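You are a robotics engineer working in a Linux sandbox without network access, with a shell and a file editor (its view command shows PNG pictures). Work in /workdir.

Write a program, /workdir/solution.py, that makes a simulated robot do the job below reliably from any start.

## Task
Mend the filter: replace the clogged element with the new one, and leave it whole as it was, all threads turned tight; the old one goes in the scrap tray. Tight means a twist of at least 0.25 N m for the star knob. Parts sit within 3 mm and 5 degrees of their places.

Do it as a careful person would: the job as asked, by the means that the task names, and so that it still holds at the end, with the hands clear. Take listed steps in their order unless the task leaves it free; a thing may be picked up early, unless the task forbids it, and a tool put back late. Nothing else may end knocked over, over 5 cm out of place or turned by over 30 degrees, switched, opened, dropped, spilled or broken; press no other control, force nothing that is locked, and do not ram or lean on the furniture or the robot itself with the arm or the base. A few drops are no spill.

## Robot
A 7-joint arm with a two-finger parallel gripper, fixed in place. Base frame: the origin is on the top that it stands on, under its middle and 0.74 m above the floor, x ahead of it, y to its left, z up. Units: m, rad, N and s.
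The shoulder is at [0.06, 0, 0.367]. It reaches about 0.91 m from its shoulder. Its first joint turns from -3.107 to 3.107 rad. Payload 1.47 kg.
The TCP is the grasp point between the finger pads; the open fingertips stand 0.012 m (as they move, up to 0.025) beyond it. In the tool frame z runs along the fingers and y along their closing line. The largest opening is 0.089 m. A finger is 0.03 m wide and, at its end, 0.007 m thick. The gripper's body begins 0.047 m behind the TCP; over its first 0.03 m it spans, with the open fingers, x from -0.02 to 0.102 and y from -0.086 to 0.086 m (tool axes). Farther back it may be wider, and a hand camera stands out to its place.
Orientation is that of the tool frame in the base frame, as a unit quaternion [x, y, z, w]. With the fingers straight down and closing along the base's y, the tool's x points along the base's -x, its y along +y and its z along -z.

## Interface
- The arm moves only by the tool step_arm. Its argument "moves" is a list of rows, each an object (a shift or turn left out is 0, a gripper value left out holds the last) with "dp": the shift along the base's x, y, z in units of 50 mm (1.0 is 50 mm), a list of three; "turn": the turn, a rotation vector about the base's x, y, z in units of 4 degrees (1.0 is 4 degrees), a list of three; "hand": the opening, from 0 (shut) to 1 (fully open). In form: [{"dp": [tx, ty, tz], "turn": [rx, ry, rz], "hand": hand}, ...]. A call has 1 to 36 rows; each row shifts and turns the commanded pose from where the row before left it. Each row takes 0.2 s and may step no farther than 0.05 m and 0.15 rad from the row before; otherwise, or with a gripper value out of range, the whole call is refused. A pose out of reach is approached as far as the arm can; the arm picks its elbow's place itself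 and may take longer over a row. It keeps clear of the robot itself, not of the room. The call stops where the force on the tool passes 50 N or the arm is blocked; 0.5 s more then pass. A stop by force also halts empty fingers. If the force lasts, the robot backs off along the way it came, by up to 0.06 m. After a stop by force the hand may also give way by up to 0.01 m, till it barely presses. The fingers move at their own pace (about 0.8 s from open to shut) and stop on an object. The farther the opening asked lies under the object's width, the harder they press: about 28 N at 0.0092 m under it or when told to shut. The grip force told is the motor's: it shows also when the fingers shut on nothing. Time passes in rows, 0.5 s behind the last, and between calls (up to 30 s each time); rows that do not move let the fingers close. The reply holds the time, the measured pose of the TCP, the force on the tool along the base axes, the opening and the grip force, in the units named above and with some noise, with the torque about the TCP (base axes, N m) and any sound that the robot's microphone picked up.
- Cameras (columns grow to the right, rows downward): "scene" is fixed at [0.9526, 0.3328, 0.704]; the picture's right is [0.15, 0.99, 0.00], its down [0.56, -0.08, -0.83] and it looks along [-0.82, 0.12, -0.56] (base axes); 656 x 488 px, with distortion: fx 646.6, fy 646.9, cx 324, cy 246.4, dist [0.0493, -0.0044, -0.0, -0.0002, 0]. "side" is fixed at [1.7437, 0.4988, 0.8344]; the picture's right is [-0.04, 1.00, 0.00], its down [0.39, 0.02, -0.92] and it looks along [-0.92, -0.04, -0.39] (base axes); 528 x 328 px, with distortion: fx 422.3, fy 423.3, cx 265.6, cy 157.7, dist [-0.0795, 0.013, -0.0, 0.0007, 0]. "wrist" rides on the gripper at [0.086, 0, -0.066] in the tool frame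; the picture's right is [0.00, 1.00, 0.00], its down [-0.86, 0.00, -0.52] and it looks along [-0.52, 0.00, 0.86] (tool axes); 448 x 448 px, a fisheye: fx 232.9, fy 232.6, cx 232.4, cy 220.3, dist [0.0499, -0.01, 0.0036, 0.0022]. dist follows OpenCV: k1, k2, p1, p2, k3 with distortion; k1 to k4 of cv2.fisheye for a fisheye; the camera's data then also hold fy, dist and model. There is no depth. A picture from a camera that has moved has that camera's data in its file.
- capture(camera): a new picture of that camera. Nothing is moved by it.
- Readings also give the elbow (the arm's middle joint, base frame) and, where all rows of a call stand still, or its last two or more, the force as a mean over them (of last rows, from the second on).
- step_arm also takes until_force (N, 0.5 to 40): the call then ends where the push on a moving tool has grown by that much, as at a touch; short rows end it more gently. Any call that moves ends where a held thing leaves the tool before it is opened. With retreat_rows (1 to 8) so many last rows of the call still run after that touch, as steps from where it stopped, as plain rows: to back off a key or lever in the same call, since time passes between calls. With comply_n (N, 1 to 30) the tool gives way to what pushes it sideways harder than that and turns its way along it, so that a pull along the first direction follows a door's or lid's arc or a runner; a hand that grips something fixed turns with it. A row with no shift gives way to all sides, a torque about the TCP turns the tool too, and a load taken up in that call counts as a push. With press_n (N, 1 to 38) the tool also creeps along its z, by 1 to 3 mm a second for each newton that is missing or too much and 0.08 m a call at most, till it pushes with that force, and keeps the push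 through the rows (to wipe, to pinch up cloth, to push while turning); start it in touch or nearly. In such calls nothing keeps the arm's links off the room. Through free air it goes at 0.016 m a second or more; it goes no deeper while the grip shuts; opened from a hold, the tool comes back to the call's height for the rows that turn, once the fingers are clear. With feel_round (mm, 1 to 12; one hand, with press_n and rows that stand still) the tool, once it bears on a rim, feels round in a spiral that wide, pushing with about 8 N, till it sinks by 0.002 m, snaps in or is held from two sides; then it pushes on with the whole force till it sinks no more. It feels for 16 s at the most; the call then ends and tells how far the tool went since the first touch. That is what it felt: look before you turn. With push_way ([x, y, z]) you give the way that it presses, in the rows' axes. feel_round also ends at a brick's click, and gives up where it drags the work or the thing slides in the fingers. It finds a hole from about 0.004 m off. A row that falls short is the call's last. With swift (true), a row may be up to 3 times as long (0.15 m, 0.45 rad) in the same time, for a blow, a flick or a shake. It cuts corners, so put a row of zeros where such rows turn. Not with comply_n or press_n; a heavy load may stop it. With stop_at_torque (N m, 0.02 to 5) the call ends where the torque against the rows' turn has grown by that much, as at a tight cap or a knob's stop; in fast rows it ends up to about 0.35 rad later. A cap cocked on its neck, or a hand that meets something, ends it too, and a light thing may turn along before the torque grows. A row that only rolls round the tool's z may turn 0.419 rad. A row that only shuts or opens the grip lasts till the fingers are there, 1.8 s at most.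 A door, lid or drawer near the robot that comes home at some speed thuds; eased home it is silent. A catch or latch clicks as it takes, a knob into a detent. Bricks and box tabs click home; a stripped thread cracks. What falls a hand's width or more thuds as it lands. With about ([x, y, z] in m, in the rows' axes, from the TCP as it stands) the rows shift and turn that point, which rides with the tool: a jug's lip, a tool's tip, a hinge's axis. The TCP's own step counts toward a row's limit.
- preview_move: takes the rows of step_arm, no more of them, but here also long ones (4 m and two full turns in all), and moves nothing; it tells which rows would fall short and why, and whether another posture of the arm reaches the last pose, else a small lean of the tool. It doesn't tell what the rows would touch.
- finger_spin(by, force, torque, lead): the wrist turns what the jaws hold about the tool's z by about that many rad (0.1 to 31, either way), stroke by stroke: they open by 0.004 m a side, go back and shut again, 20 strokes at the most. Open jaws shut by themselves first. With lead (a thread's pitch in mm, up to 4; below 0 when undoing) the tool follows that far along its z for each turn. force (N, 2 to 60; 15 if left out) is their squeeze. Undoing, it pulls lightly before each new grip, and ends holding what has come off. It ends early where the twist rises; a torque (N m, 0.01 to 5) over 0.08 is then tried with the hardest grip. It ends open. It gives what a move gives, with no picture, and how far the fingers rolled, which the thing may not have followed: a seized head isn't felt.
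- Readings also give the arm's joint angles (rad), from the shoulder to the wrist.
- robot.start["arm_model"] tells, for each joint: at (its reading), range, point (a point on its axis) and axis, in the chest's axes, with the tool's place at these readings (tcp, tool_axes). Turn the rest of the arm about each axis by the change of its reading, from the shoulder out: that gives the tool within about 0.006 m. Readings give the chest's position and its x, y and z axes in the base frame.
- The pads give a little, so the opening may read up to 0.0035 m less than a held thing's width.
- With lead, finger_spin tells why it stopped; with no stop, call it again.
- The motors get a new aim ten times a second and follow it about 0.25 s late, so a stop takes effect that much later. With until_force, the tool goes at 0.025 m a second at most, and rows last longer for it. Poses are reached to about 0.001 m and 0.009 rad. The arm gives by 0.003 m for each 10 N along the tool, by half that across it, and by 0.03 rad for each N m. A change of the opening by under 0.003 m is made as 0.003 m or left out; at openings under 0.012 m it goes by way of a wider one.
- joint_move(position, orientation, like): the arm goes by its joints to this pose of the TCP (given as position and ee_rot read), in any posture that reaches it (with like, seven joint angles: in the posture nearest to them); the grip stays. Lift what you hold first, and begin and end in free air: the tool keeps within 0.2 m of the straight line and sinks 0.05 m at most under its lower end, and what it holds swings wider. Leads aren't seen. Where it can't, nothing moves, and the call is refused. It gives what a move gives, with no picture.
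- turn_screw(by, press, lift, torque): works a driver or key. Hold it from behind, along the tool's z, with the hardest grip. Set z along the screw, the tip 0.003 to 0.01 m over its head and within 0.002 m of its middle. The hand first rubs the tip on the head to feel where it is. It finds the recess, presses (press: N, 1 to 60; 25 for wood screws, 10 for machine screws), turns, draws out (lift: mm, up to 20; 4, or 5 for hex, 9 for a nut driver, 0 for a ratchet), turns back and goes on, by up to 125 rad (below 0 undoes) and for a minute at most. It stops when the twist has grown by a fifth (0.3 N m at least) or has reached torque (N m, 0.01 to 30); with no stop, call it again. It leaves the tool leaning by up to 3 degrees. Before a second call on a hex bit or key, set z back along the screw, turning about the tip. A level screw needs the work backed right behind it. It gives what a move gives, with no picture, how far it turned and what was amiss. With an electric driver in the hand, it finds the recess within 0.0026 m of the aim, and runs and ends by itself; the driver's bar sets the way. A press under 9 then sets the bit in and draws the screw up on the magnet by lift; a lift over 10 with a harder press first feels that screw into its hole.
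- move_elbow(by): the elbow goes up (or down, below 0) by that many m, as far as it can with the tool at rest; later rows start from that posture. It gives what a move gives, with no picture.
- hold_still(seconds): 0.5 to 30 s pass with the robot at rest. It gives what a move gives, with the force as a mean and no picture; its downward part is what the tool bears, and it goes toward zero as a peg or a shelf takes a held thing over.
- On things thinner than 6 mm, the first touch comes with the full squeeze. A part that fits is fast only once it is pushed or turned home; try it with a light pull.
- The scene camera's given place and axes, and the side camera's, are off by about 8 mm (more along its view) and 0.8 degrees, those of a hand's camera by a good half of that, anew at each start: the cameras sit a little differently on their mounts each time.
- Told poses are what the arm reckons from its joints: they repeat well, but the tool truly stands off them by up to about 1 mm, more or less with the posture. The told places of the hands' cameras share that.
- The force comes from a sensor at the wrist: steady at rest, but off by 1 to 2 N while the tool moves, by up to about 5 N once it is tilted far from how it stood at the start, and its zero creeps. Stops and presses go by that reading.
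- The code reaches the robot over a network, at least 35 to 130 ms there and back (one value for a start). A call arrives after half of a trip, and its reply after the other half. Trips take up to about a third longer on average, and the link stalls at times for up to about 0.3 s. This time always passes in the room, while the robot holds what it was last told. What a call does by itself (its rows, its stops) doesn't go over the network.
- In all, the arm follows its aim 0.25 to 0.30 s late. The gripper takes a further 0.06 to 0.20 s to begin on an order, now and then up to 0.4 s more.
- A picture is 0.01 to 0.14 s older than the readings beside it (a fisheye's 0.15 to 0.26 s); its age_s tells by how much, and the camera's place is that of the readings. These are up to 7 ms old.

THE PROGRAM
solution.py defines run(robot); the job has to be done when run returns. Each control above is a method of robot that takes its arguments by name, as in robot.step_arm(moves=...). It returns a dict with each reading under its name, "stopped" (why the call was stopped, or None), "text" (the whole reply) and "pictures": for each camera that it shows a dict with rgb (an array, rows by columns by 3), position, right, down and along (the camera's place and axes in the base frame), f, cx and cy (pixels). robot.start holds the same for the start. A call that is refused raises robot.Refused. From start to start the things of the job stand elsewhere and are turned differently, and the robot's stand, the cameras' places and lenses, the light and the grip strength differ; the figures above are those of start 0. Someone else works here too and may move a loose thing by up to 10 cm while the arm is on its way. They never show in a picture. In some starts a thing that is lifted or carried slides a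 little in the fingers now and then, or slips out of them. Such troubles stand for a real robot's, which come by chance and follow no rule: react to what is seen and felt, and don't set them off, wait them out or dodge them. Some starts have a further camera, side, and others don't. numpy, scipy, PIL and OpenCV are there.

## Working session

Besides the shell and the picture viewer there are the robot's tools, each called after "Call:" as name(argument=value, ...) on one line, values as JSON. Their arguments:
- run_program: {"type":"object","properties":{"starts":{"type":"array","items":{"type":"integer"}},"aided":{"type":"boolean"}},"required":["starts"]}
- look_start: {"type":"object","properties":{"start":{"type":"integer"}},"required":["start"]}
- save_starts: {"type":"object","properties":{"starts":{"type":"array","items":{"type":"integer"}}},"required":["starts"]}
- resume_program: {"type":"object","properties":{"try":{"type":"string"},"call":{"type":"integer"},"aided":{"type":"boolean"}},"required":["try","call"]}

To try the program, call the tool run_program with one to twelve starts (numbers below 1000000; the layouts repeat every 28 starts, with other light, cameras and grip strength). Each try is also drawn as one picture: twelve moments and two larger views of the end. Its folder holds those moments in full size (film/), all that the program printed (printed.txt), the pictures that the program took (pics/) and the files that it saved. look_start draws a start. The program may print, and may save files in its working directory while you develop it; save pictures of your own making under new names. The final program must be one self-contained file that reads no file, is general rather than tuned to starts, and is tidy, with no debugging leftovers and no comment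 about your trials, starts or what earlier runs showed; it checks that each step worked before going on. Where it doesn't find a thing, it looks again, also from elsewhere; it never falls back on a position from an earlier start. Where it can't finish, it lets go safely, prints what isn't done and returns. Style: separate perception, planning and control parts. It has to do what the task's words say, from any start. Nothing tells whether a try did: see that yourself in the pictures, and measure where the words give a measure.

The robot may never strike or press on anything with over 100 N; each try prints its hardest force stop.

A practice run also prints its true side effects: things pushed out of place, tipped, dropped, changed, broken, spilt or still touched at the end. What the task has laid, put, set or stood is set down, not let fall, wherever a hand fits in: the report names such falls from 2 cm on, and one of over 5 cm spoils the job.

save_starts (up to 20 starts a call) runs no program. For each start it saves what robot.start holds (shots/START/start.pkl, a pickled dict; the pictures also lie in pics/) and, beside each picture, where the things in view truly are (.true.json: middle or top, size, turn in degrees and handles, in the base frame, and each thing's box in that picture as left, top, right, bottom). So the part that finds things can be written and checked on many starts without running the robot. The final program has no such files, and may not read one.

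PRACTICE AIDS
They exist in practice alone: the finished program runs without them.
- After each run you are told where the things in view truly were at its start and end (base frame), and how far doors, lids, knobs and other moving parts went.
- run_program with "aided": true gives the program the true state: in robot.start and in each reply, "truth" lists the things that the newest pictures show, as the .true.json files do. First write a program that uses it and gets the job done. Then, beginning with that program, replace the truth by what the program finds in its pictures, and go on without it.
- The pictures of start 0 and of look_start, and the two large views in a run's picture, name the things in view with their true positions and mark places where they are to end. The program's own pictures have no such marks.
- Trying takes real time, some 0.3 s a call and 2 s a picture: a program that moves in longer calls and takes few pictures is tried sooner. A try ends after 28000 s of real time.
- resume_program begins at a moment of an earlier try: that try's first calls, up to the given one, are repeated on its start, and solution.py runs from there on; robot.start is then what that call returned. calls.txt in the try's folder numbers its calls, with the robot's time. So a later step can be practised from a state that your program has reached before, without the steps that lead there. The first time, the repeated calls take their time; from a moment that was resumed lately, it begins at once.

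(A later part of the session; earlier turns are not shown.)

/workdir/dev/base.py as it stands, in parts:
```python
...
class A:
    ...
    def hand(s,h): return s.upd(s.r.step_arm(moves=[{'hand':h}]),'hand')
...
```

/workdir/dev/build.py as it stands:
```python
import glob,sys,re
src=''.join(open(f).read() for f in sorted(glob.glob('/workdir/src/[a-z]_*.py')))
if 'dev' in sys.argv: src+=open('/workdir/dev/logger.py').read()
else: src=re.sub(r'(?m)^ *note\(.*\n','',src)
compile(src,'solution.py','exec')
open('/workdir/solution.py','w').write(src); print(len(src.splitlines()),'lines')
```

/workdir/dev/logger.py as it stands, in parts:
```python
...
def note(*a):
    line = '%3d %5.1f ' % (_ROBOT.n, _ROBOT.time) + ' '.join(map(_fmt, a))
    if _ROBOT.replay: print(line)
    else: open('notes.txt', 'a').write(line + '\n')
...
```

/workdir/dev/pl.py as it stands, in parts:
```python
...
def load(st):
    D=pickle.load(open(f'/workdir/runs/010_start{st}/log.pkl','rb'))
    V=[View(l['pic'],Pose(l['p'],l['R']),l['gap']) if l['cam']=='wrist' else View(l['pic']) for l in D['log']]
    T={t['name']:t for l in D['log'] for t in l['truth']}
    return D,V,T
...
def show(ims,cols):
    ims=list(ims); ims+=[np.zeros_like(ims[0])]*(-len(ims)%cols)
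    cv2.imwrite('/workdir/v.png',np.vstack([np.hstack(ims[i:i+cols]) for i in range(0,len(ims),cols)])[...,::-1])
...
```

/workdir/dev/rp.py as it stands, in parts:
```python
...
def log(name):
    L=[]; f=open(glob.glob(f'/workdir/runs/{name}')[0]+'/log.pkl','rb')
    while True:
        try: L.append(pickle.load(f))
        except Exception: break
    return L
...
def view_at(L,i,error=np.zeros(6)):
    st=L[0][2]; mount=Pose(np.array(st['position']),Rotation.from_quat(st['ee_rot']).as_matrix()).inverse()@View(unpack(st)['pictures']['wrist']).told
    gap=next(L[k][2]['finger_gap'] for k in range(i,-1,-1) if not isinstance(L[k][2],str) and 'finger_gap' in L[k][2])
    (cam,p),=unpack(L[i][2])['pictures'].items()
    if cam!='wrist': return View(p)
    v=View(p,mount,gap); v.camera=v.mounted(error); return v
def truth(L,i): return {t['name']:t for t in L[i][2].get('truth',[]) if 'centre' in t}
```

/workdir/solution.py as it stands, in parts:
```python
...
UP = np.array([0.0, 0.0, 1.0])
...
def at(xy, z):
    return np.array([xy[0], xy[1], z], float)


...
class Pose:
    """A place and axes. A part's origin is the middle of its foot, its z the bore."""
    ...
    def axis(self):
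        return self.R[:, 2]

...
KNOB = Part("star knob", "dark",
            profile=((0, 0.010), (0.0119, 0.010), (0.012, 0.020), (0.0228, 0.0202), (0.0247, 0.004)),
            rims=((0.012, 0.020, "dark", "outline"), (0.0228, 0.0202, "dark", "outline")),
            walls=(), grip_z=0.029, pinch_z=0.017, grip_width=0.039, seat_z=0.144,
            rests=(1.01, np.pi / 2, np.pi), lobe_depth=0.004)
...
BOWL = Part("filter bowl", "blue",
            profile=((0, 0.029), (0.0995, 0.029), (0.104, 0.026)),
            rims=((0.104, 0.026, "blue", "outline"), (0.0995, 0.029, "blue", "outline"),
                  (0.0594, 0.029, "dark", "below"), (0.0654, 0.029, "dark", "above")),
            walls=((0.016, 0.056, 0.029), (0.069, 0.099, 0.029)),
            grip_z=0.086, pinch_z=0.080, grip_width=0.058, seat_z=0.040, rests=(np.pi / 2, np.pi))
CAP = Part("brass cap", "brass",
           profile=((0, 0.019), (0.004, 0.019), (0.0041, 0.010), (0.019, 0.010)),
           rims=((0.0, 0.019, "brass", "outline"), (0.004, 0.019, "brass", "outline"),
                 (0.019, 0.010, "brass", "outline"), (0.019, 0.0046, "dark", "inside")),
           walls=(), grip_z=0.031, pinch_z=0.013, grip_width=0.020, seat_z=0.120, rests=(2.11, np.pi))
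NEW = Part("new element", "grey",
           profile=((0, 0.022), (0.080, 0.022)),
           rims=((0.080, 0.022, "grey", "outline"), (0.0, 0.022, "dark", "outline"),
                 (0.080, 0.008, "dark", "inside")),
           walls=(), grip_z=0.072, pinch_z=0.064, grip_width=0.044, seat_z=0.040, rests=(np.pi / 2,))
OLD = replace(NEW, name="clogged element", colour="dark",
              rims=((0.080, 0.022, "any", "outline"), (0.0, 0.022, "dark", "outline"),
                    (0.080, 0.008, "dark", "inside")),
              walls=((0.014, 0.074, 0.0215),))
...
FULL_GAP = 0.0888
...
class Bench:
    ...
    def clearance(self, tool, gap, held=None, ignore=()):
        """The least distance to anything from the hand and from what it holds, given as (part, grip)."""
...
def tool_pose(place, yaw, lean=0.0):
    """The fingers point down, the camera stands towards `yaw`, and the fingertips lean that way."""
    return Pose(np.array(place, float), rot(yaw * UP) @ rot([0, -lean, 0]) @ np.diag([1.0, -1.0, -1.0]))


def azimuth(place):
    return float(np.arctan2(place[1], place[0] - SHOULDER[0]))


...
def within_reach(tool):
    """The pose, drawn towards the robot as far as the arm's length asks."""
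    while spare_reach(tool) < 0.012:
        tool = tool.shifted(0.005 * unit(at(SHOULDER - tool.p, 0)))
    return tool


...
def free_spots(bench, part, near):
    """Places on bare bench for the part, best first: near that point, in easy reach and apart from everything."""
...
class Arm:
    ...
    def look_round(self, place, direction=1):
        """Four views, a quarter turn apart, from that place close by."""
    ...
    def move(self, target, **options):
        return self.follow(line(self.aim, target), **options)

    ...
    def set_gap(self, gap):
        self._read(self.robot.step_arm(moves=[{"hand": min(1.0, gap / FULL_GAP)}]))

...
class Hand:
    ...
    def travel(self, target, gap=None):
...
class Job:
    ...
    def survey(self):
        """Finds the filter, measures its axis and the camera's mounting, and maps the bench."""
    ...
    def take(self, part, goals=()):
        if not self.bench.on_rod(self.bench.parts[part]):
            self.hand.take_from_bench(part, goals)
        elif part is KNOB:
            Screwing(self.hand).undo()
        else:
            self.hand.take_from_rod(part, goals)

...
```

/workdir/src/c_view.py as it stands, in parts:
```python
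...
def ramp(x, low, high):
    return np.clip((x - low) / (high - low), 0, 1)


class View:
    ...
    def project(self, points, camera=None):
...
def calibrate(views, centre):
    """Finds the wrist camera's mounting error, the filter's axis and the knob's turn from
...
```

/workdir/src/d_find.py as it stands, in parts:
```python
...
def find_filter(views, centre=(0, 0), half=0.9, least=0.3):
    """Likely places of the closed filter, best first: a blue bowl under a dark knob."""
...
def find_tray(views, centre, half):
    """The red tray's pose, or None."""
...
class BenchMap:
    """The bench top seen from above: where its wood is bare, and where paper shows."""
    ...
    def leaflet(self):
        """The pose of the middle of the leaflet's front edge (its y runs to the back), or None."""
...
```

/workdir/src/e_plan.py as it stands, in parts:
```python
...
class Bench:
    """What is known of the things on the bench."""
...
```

View /workdir/v.png

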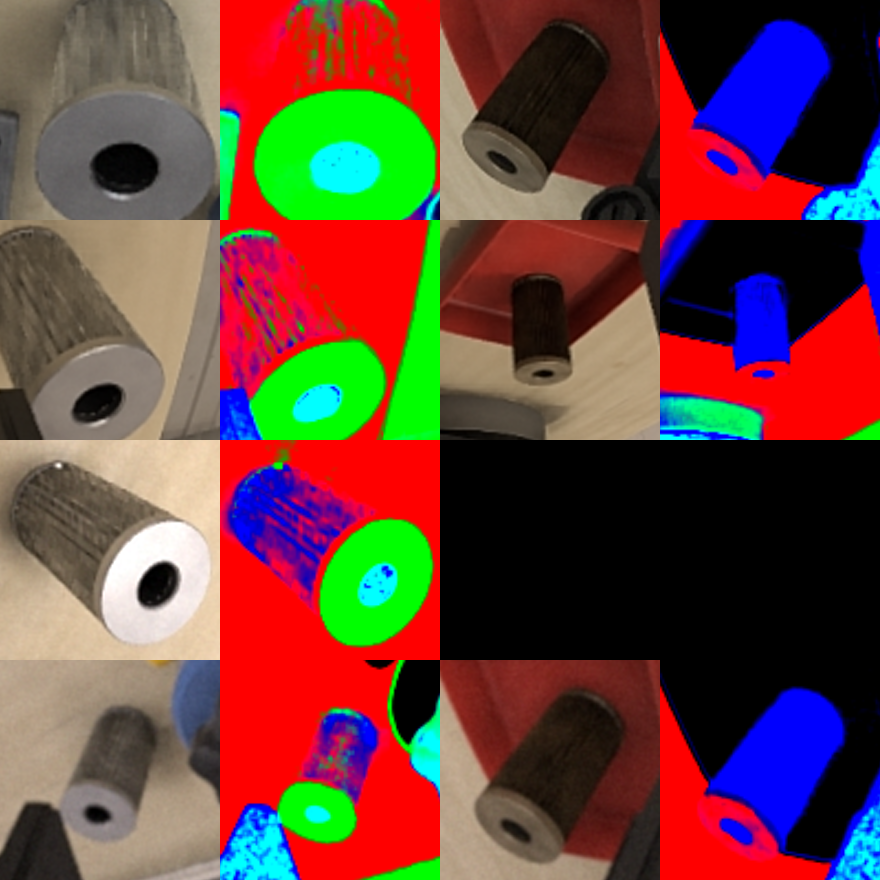

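```bash
cd /workdir && cat > dev/exp_drop.py <<'E'

def _run(robot):
    job = Job(robot); arm = job.arm
    job.survey(); bench, hand = job.bench, job.hand
    rng = np.random.default_rng(int(abs(bench.axis[0]) * 1e6))
    names = {KNOB: 'star knob', BOWL: 'filter bowl', CAP: 'cap', OLD: 'clogged', NEW: 'new element'}
    for part in (NEW, KNOB, BOWL, CAP, OLD):
        for _ in range(3):
            try:
                job.take(part)
                spot = next(free_spots(bench, part, bench.axis))
                yaw = azimuth(spot) + rng.uniform(-1.0, 1.0)
                hand.travel(tool_pose(at(spot, 0.2), yaw))
                arm.move(tool_pose(at(spot, rng.uniform(0.11, 0.16)), yaw, rng.uniform(0.6, 0.9)), still=2)
                arm.set_gap(FULL_GAP); hand.part = None
                break
            except Lost:
                note('lost', part.name)
                p = [t for t in robot.capture(camera='wrist').get('truth', []) if names[part] in t['name']]
                spot = arm.pose.p
                if not p: break
                c = np.array(p[0]['centre'])
                if p[0]['tilt'] > 5: break
                bench.parts[part] = Pose(c - part.height / 2 * UP)
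        arm.move(within_reach(tool_pose(at(spot, 0.33), azimuth(spot))))
        bench.parts.pop(part, None)
        note('HIGH', part.name)
        arm.look_round(arm.aim.p)
        c = None
        for cam in ('wrist', 'scene'):
            for t in robot.capture(camera=cam).get('truth', []):
                if names[part] in t['name'] and c is None: c = np.array(t['centre']); tilt = t['tilt']
        if c is None:
            note('unseen', part.name); continue
        bench.parts[part] = Pose(at(c, 0))
        note('LOW', part.name, c, tilt)
        try:
            goal = within_reach(tool_pose(at(c, 0.16), azimuth(c) + 0.75 * np.pi))
            if min(bench.clearance(tool_pose(goal.p, y), FULL_GAP) for y in np.arange(12) * np.pi / 6) < 0.01: goal = Pose(at(goal.p, 0.22), goal.R)
            if min(bench.clearance(tool_pose(goal.p, y), FULL_GAP) for y in np.arange(12) * np.pi / 6) < 0.01: continue
            hand.travel(goal); arm.look_round(goal.p, -1)
        except Trouble as e: note('skip', e)
E
python3 dev/build.py dev && cat dev/exp_drop.py >> solution.py
```

```text
1341 lines
```

Call:
run_program(starts=[130,131,132,133,134,135,136,137,138,139], aided=true)

```text
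start 130: the program ran to its end; ended at 330 s after 206 calls; force stops 0; side effects: none; picture: runs/026_start130/film.png
truly, at the start (base frame, m): new element middle [0.637, -0.308, 0.04], turned 93.0 degrees; filter bowl middle [0.516, -0.191, 0.092], turned -45.0 degrees; star knob middle [0.516, -0.191, 0.156], turned -45.0 degrees; scrap tray top [0.375, -0.021, 0.004], turned -45.0 degrees; scrap tray middle [0.375, -0.021, 0.018], turned -45.0 degrees
truly, at the end (base frame, m): new element middle [0.505, -0.391, 0.04], turned 60.0 degrees; brass end cap middle [0.561, -0.052, 0.01], turned -14.0 degrees; filter bowl middle [0.43, -0.277, 0.029], turned 176.0 degrees; star knob middle [0.328, -0.291, 0.012], turned -45.0 degrees; clogged element middle [0.386, -0.418, 0.04], turned -93.0 degrees; scrap tray top [0.375, -0.021, 0.004], turned -45.0 degrees; scrap tray middle [0.375, -0.021, 0.018], turned -45.0 degrees

start 131: the program ran to its end; ended at 330 s after 212 calls; force stops 0; side effects: none; picture: runs/026_start131/film.png
truly, at the start (base frame, m): new element middle [0.334, -0.686, 0.04], turned -36.0 degrees; filter bowl middle [0.23, -0.6, 0.092], turned -90.0 degrees; star knob middle [0.23, -0.6, 0.156], turned -90.0 degrees; scrap tray top [0.25, -0.38, 0.004], turned -90.0 degrees
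truly, at the end (base frame, m): new element middle [0.055, -0.617, 0.04], turned -51.0 degrees; brass end cap middle [0.153, -0.582, 0.01], turned -58.0 degrees; filter bowl middle [0.389, -0.496, 0.029], turned 31.0 degrees; star knob middle [0.057, -0.483, 0.012], turned 44.0 degrees; clogged element middle [0.14, -0.485, 0.022], turned 179.0 degrees; scrap tray top [0.249, -0.378, 0.004], turned -90.0 degrees; scrap tray middle [0.249, -0.378, 0.018], turned -90.0 degrees; coolant filter leaflet middle [0.537, -0.582, 0.133], turned -81.0 degrees

start 132: the program ran to its end; ended at 329 s after 206 calls; force stops 0; side effects: cf old was dropped, not set down; picture: runs/026_start132/film.png
truly, at the start (base frame, m): new element middle [0.59, -0.125, 0.04], turned -141.0 degrees; filter bowl middle [0.481, -0.156, 0.092], turned -45.0 degrees; star knob middle [0.481, -0.156, 0.156], turned -45.0 degrees; scrap tray top [0.339, 0.014, 0.004], turned -45.0 degrees
truly, at the end (base frame, m): new element middle [0.506, -0.364, 0.04], turned 101.0 degrees; brass end cap middle [0.637, -0.208, 0.01], turned 6.0 degrees; filter bowl middle [0.573, -0.31, 0.029], turned -70.0 degrees; star knob middle [0.376, -0.257, 0.012], turned -119.0 degrees; clogged element middle [0.4, -0.407, 0.04], turned -72.0 degrees; scrap tray top [0.339, 0.014, 0.004], turned -45.0 degrees

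start 133: the program ran to its end; ended at 342 s after 212 calls; force stops 0; side effects: none; picture: runs/026_start133/film.png
truly, at the start (base frame, m): new element middle [0.71, 0.211, 0.04], turned 139.0 degrees; filter bowl middle [0.55, 0.23, 0.092], turned 0.0 degrees; star knob middle [0.55, 0.23, 0.156], turned 0.0 degrees; scrap tray top [0.33, 0.25, 0.004], turned 0.0 degrees; scrap tray middle [0.33, 0.25, 0.018], turned 0.0 degrees
truly, at the end (base frame, m): new element middle [0.583, 0.115, 0.022], turned -103.0 degrees; brass end cap middle [0.515, 0.098, 0.01], turned 9.0 degrees; filter bowl middle [0.494, 0.33, 0.029], turned -51.0 degrees; star knob middle [0.53, 0.157, 0.012], turned 137.0 degrees; clogged element middle [0.683, 0.12, 0.04], turned 7.0 degrees; scrap tray top [0.33, 0.25, 0.004], turned 0.0 degrees; scrap tray middle [0.33, 0.25, 0.018], turned 0.0 degrees

start 134: the program ran to its end; ended at 343 s after 211 calls; force stops 0; side effects: cf old was dropped, not set down; picture: runs/026_start134/film.png
truly, at the start (base frame, m): new element middle [0.327, 0.272, 0.04], turned 56.0 degrees; filter bowl middle [0.23, 0.55, 0.092], turned -90.0 degrees; star knob middle [0.23, 0.55, 0.156], turned -90.0 degrees; scrap tray top [0.25, 0.77, 0.004], turned -90.0 degrees
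truly, at the end (base frame, m): new element middle [0.258, 0.368, 0.022], turned 169.0 degrees; brass end cap middle [0.153, 0.465, 0.01], turned -86.0 degrees; filter bowl middle [0.336, 0.404, 0.029], turned -30.0 degrees; star knob middle [0.087, 0.491, 0.012], turned -144.0 degrees; clogged element middle [0.072, 0.585, 0.022], turned 29.0 degrees; scrap tray top [0.25, 0.77, 0.004], turned -90.0 degrees; scrap tray middle [0.25, 0.77, 0.018], turned -90.0 degrees

start 135: the program ran to its end; ended at 323 s after 206 calls; force stops 0; side effects: none; picture: runs/026_start135/film.png
truly, at the start (base frame, m): new element middle [0.418, 0.616, 0.04], turned -47.0 degrees; filter bowl middle [0.226, 0.552, 0.092], turned 45.0 degrees; star knob middle [0.226, 0.552, 0.156], turned 45.0 degrees; scrap tray top [0.056, 0.41, 0.004], turned 45.0 degrees
truly, at the end (base frame, m): new element middle [0.269, 0.423, 0.04], turned -20.0 degrees; brass end cap middle [0.374, 0.354, 0.01], turned 23.0 degrees; filter bowl middle [0.374, 0.459, 0.029], turned 13.0 degrees; star knob middle [0.454, 0.552, 0.012], turned 2.0 degrees; clogged element middle [0.068, 0.568, 0.022], turned -43.0 degrees; scrap tray top [0.056, 0.41, 0.004], turned 45.0 degrees; coolant filter leaflet middle [-0.048, 0.667, 0.133], turned 29.0 degrees; scrap tray middle [0.056, 0.41, 0.018], turned 45.0 degrees

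start 136: the program ran to its end; ended at 324 s after 206 calls; force stops 0; side effects: none; picture: runs/026_start136/film.png
truly, at the start (base frame, m): new element middle [0.736, -0.413, 0.04], turned -78.0 degrees; filter bowl middle [0.552, -0.226, 0.092], turned -45.0 degrees; star knob middle [0.552, -0.226, 0.156], turned -45.0 degrees; scrap tray top [0.41, -0.057, 0.004], turned -45.0 degrees; scrap tray middle [0.41, -0.057, 0.018], turned -45.0 degrees
truly, at the end (base frame, m): new element middle [0.398, -0.28, 0.04], turned -97.0 degrees; brass end cap middle [0.571, 0.018, 0.01], turned 47.0 degrees; filter bowl middle [0.475, -0.366, 0.029], turned -153.0 degrees; star knob middle [0.545, -0.482, 0.012], turned -124.0 degrees; clogged element middle [0.609, -0.089, 0.04], turned 8.0 degrees; scrap tray top [0.41, -0.057, 0.004], turned -45.0 degrees; coolant filter leaflet middle [0.847, -0.104, 0.133], turned -34.0 degrees; scrap tray middle [0.41, -0.057, 0.018], turned -45.0 degrees

start 137: the program ran to its end; ended at 351 s after 212 calls; force stops 0; side effects: none; picture: runs/026_start137/film.png
truly, at the start (base frame, m): new element middle [0.605, -0.34, 0.04], turned 179.0 degrees; filter bowl middle [0.481, -0.226, 0.092], turned -45.0 degrees; star knob middle [0.481, -0.226, 0.156], turned -45.0 degrees; scrap tray top [0.339, -0.057, 0.004], turned -45.0 degrees; coolant filter leaflet middle [0.61, 0.09, 0.133], turned -53.0 degrees; scrap tray middle [0.339, -0.057, 0.018], turned -45.0 degrees
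truly, at the end (base frame, m): new element middle [0.493, -0.41, 0.04], turned -162.0 degrees; brass end cap middle [0.349, -0.318, 0.01], turned -78.0 degrees; filter bowl middle [0.516, -0.085, 0.029], turned -97.0 degrees; star knob middle [0.381, -0.372, 0.015], turned -2.0 degrees; clogged element middle [0.602, -0.187, 0.022], turned 101.0 degrees; scrap tray top [0.338, -0.056, 0.004], turned -45.0 degrees; coolant filter leaflet middle [0.61, 0.09, 0.133], turned -53.0 degrees; scrap tray middle [0.338, -0.056, 0.018], turned -45.0 degrees

start 138: the program ran to its end; ended at 334 s after 206 calls; force stops 0; side effects: none; picture: runs/026_start138/film.png
truly, at the start (base frame, m): new element middle [0.513, 0.325, 0.04], turned 55.0 degrees; filter bowl middle [0.438, 0.41, 0.092], turned 45.0 degrees; star knob middle [0.438, 0.41, 0.156], turned 45.0 degrees; scrap tray top [0.269, 0.269, 0.004], turned 45.0 degrees; coolant filter leaflet middle [0.092, 0.6, 0.133], turned 47.0 degrees
truly, at the end (base frame, m): new element middle [0.305, 0.506, 0.04], turned 138.0 degrees; brass end cap middle [0.582, 0.23, 0.01], turned 46.0 degrees; filter bowl middle [0.205, 0.41, 0.029], turned -55.0 degrees; star knob middle [0.449, 0.218, 0.015], turned -70.0 degrees; clogged element middle [0.333, 0.463, 0.04], turned 47.0 degrees; scrap tray top [0.269, 0.269, 0.004], turned 45.0 degrees; scrap tray middle [0.269, 0.269, 0.018], turned 45.0 degrees; coolant filter leaflet middle [0.092, 0.6, 0.133], turned 47.0 degrees

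start 139: the program ran to its end; ended at 323 s after 206 calls; force stops 0; side effects: none; picture: runs/026_start139/film.png
truly, at the start (base frame, m): new element middle [0.491, 0.534, 0.04], turned -86.0 degrees; filter bowl middle [0.368, 0.481, 0.092], turned 45.0 degrees; star knob middle [0.368, 0.481, 0.156], turned 45.0 degrees; scrap tray top [0.198, 0.339, 0.004], turned 45.0 degrees
truly, at the end (base frame, m): new element middle [0.387, 0.301, 0.022], turned -78.0 degrees; brass end cap middle [0.528, 0.556, 0.01], turned 40.0 degrees; filter bowl middle [0.257, 0.494, 0.029], turned 18.0 degrees; star knob middle [0.469, 0.339, 0.012], turned 14.0 degrees; clogged element middle [0.502, 0.44, 0.04], turned 33.0 degrees; scrap tray top [0.196, 0.337, 0.004], turned 46.0 degrees; scrap tray middle [0.196, 0.337, 0.018], turned 46.0 degrees; coolant filter leaflet middle [0.192, 0.714, 0.133], turned 60.0 degrees
```

```bash
cd /workdir && python3 dev/build.py
cat > dev/dr.py <<'E'
# dropped-part samples of run 026
exec(open('/workdir/dev/rp.py').read())
import os,re
PARTS={p.name:p for p in (KNOB,BOWL,CAP,OLD,NEW)}
TN={'star knob':'star knob','filter bowl':'filter bowl','brass cap':'brass end cap','clogged element':'clogged element','new element':'new element'}
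def state(name,L):
    f=f'/tmp/st_{name}.pkl'
    if not os.path.exists(f):
        W=[i for i in range(len(L)) if L[i][0]=='capture' and L[i][1]['camera']=='wrist'][:8]
        V=[view_at(L,i) for i in W]; sc=next(i for i in range(len(L)) if L[i][0]=='capture')
        pl=find_filter([view_at(L,sc)])[0]; pl=find_filter(V[:4],pl,0.1,0.25)[0]
        e,k,sh=calibrate(V,pl); ch=BenchMap(V[:4],k.p); lf=ch.leaflet(); tr=find_tray(V[:4],k.p,0.5)
        pickle.dump((e,k.p,(lf.p,lf.R),(tr.p,tr.R),W),open(f,'wb'))
    e,p,lf,tr,W=pickle.load(open(f,'rb'))
    b=Bench(at(p,0),BenchMap([view_at(L,i,e) for i in W[:4]],p),Pose(*lf)); b.tray=Pose(*tr)
    return e,b
def samples(pat='026_*',want=None):
    for d in sorted(glob.glob('/workdir/runs/'+pat)):
        name=os.path.basename(d); L=log(name); N=open(d+'/notes.txt').read(); st=None
        for m in re.finditer(r'(\d+) +\S+ HIGH (.*)',N):
            part=PARTS[m.group(2).strip()]
            if want and part not in want: continue
            st=st or state(name,L); e,b=st
            n=int(m.group(1)); caps=[i for i in range(n+1,min(n+22,len(L))) if L[i][0]=='capture' and L[i][1]['camera']=='wrist']
            T={}
            for i in range(n,min(n+11,len(L))): T.update(truth(L,i))
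            low=caps[5:9] if len(caps)>=9 and caps[8]-caps[5]==6 else []
            yield dict(name=name[-3:],part=part,bench=b,T=T,t=T.get(TN[part.name]),high=[view_at(L,i,e) for i in caps[:4]],low=[view_at(L,i,e) for i in low],near=np.array(L[n][2]['position']))
def crop(v,c,size=180,half=0.065,img=None):
    px=v.project(np.array(c)); s=size/2/(233*half/np.linalg.norm(v.camera.p-c))
    M=np.array([[s,0,size/2-s*px[0]],[0,s,size/2-s*px[1]]])
    return cv2.warpAffine((v.rgb if img is None else img).astype(np.uint8),M,(size,size),flags=cv2.INTER_CUBIC),M
E
cat > dev/t10.py <<'E'
exec(open('/workdir/dev/dr.py').read())
ims=[]
for s in samples():
    t=s['t']; print(s['name'],s['part'].name[:5],t and (t['tilt'],t['yaw'],t['centre'][2],int(1e3*np.hypot(*(np.array(t['centre'])-s['near'])[:2]))),len(s['low']),end=' | ')
    if s['part'] is OLD: print()
    if s['part'] is NEW and t and t['centre'][2]<0.03:
        ims+=[crop(v,t['centre'])[0] for v in s['high'][:3]+(s['low'] or s['high'])[:3]]
    if s['part'] is OLD and t and t['centre'][2]<0.03 and s['name']<'135':
        ims+=[crop(v,t['centre'])[0] for v in s['high'][:3]+(s['low'] or s['high'])[:3]]
show(ims,6)
E
python3 dev/t10.py
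```

```text
1283 lines
130 new e (0, 60.0, 0.04, 35) 4 | 130 star  (180, -45.0, 0.012, 49) 4 | 130 filte (90, 176.0, 0.029, 44) 4 | 130 brass (0, -14.0, 0.01, 15) 4 | 130 clogg (0, -93.0, 0.04, 27) 4 | 
131 new e (0, -51.0, 0.04, 46) 4 | 131 star  (180, 44.0, 0.012, 37) 4 | 131 filte (90, 31.0, 0.029, 46) 4 | 131 brass (0, -58.0, 0.01, 81) 4 | 131 clogg (90, 179.0, 0.022, 15) 4 | 
132 new e (0, 101.0, 0.04, 39) 4 | 132 star  (180, -119.0, 0.012, 38) 4 | 132 filte (90, -70.0, 0.029, 25) 4 | 132 brass (0, 6.0, 0.01, 29) 4 | 132 clogg (0, -72.0, 0.04, 33) 4 | 
133 new e (90, 80.0, 0.022, 36) 4 | 133 star  (180, 137.0, 0.012, 96) 4 | 133 filte (90, -51.0, 0.029, 32) 4 | 133 brass (0, 9.0, 0.01, 75) 4 | 133 clogg (0, 7.0, 0.04, 33) 4 | 
134 new e (90, 169.0, 0.022, 11) 4 | 134 star  (180, -144.0, 0.012, 91) 4 | 134 filte (90, -30.0, 0.029, 41) 4 | 134 brass (0, -86.0, 0.01, 66) 4 | 134 clogg (90, 29.0, 0.022, 14) 4 | 
135 new e (0, -20.0, 0.04, 43) 4 | 135 star  (180, 2.0, 0.012, 99) 4 | 135 filte (90, 13.0, 0.029, 11) 4 | 135 brass (0, 23.0, 0.01, 35) 4 | 135 clogg (90, -43.0, 0.022, 27) 4 | 
136 new e (0, -97.0, 0.04, 29) 4 | 136 star  (180, -124.0, 0.012, 115) 4 | 136 filte (90, -153.0, 0.029, 21) 4 | 136 brass (0, 47.0, 0.01, 11) 4 | 136 clogg (0, 8.0, 0.04, 39) 4 | 
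137 new e (0, -162.0, 0.04, 44) 4 | 137 star  (49, -2.0, 0.015, 6) 4 | 137 filte (90, -97.0, 0.029, 10) 4 | 137 brass (0, -78.0, 0.01, 33) 4 | 137 clogg (90, 101.0, 0.022, 20) 4 | 
138 new e (0, 138.0, 0.04, 36) 4 | 138 star  (49, -70.0, 0.015, 16) 4 | 138 filte (90, -55.0, 0.029, 30) 4 | 138 brass (0, 46.0, 0.01, 24) 4 | 138 clogg (0, 47.0, 0.04, 40) 4 | 
139 new e (90, -78.0, 0.022, 14) 4 | 139 star  (180, 14.0, 0.012, 57) 4 | 139 filte (90, 18.0, 0.029, 18) 4 | 139 brass (0, 40.0, 0.01, 153) 4 | 139 clogg (0, 33.0, 0.04, 37) 4 | 
```

View /workdir/v.png

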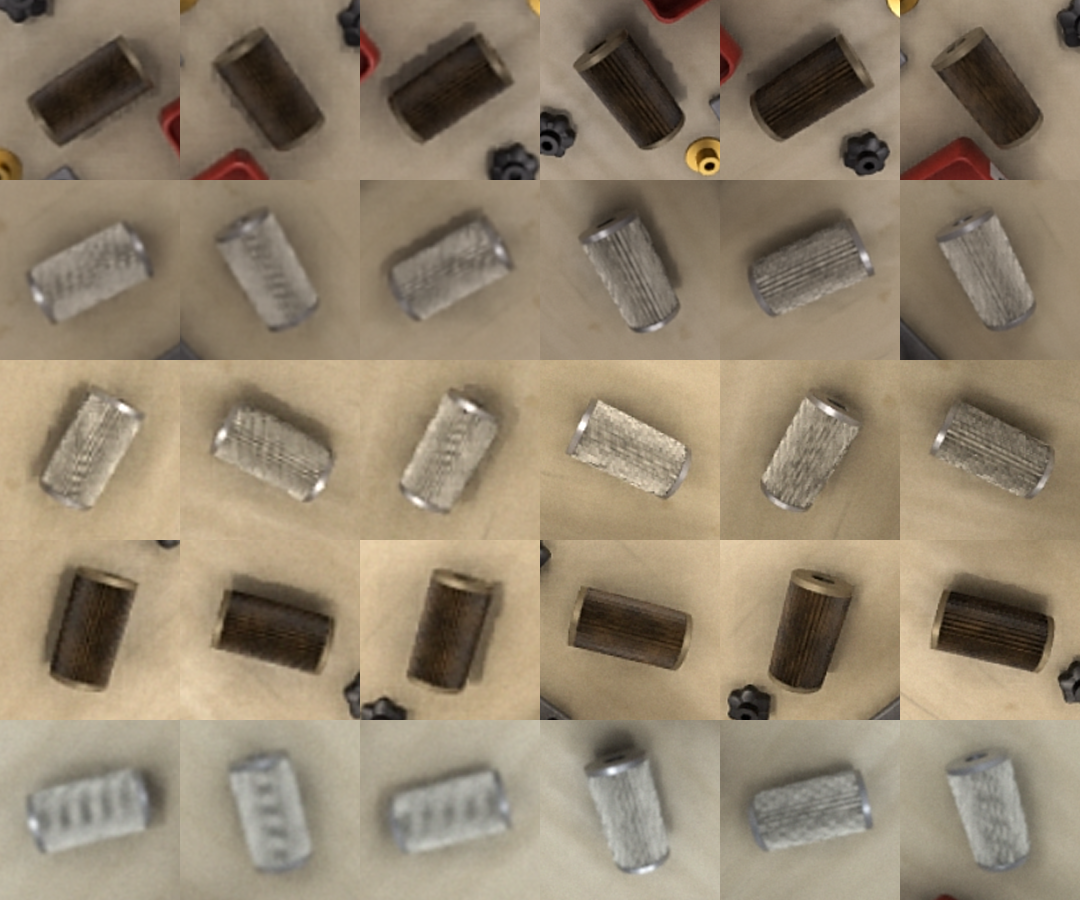

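```bash
cd /workdir && cat > dev/t10.py <<'E'
exec(open('/workdir/dev/dr.py').read())
ims=[]
for s in samples(want=(KNOB,NEW)):
    t=s['t']
    if s['part'] is NEW and t and t['centre'][2]<0.03:
        for v in s['high'][:3]+s['low'][:3]:
            ims.append(crop(v,t['centre'],150,0.09,np.dstack([ramp(v.levels['grey'],0,0.25)]*3)*255)[0])
    if s['part'] is KNOB and s['name'] in('130','134','137','138'):
        ims+=[crop(v,t['centre'],150,0.035)[0] for v in s['high'][:2]+s['low']]
show(ims,6)
E
python3 dev/t10.py
```

```text
(no output)
```

View /workdir/v.png

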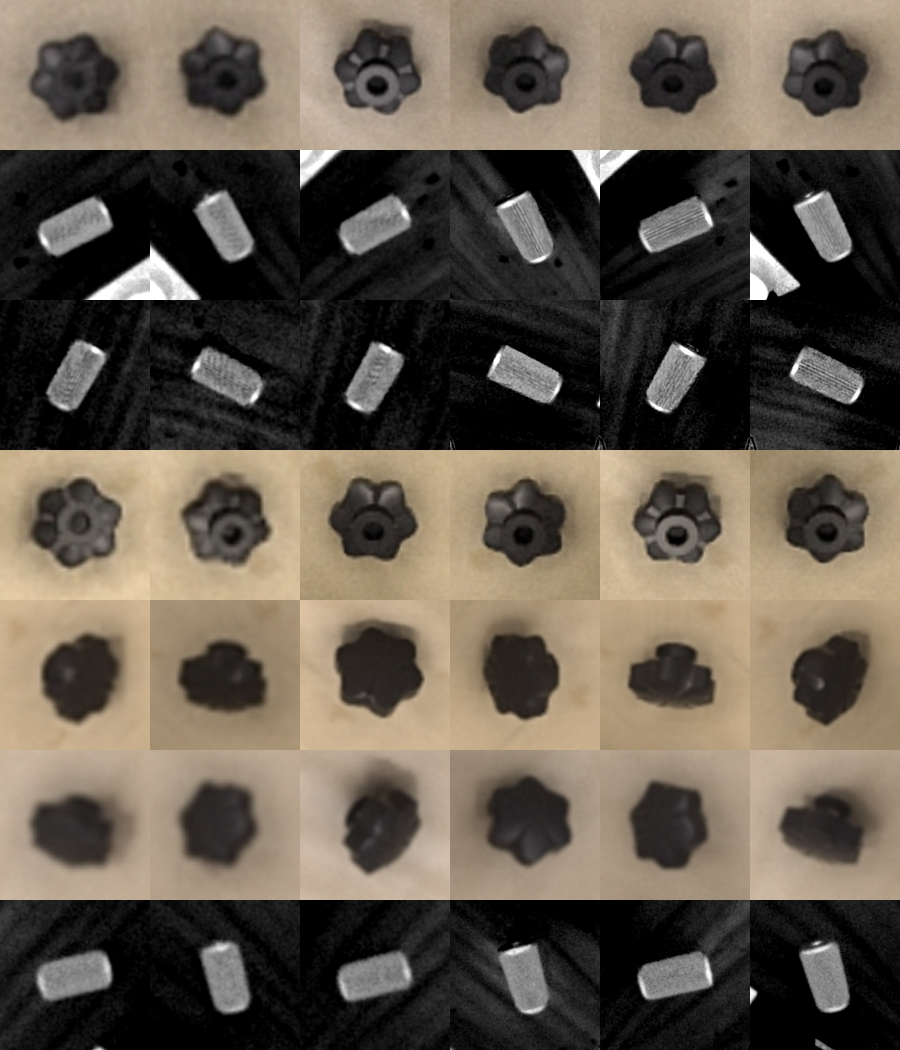

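```bash
cd /workdir && cat > dev/t10.py <<'E'
exec(open('/workdir/dev/dr.py').read())
ims=[]
for s in samples('026_start13[0146]',want=(BOWL,)):
    t=s['t']
    ims+=[crop(v,t['centre'],170,0.075)[0] for v in s['high'][:2]+s['low']]
show(ims[:18],6)
E
python3 dev/t10.py
```

```text
(no output)
```

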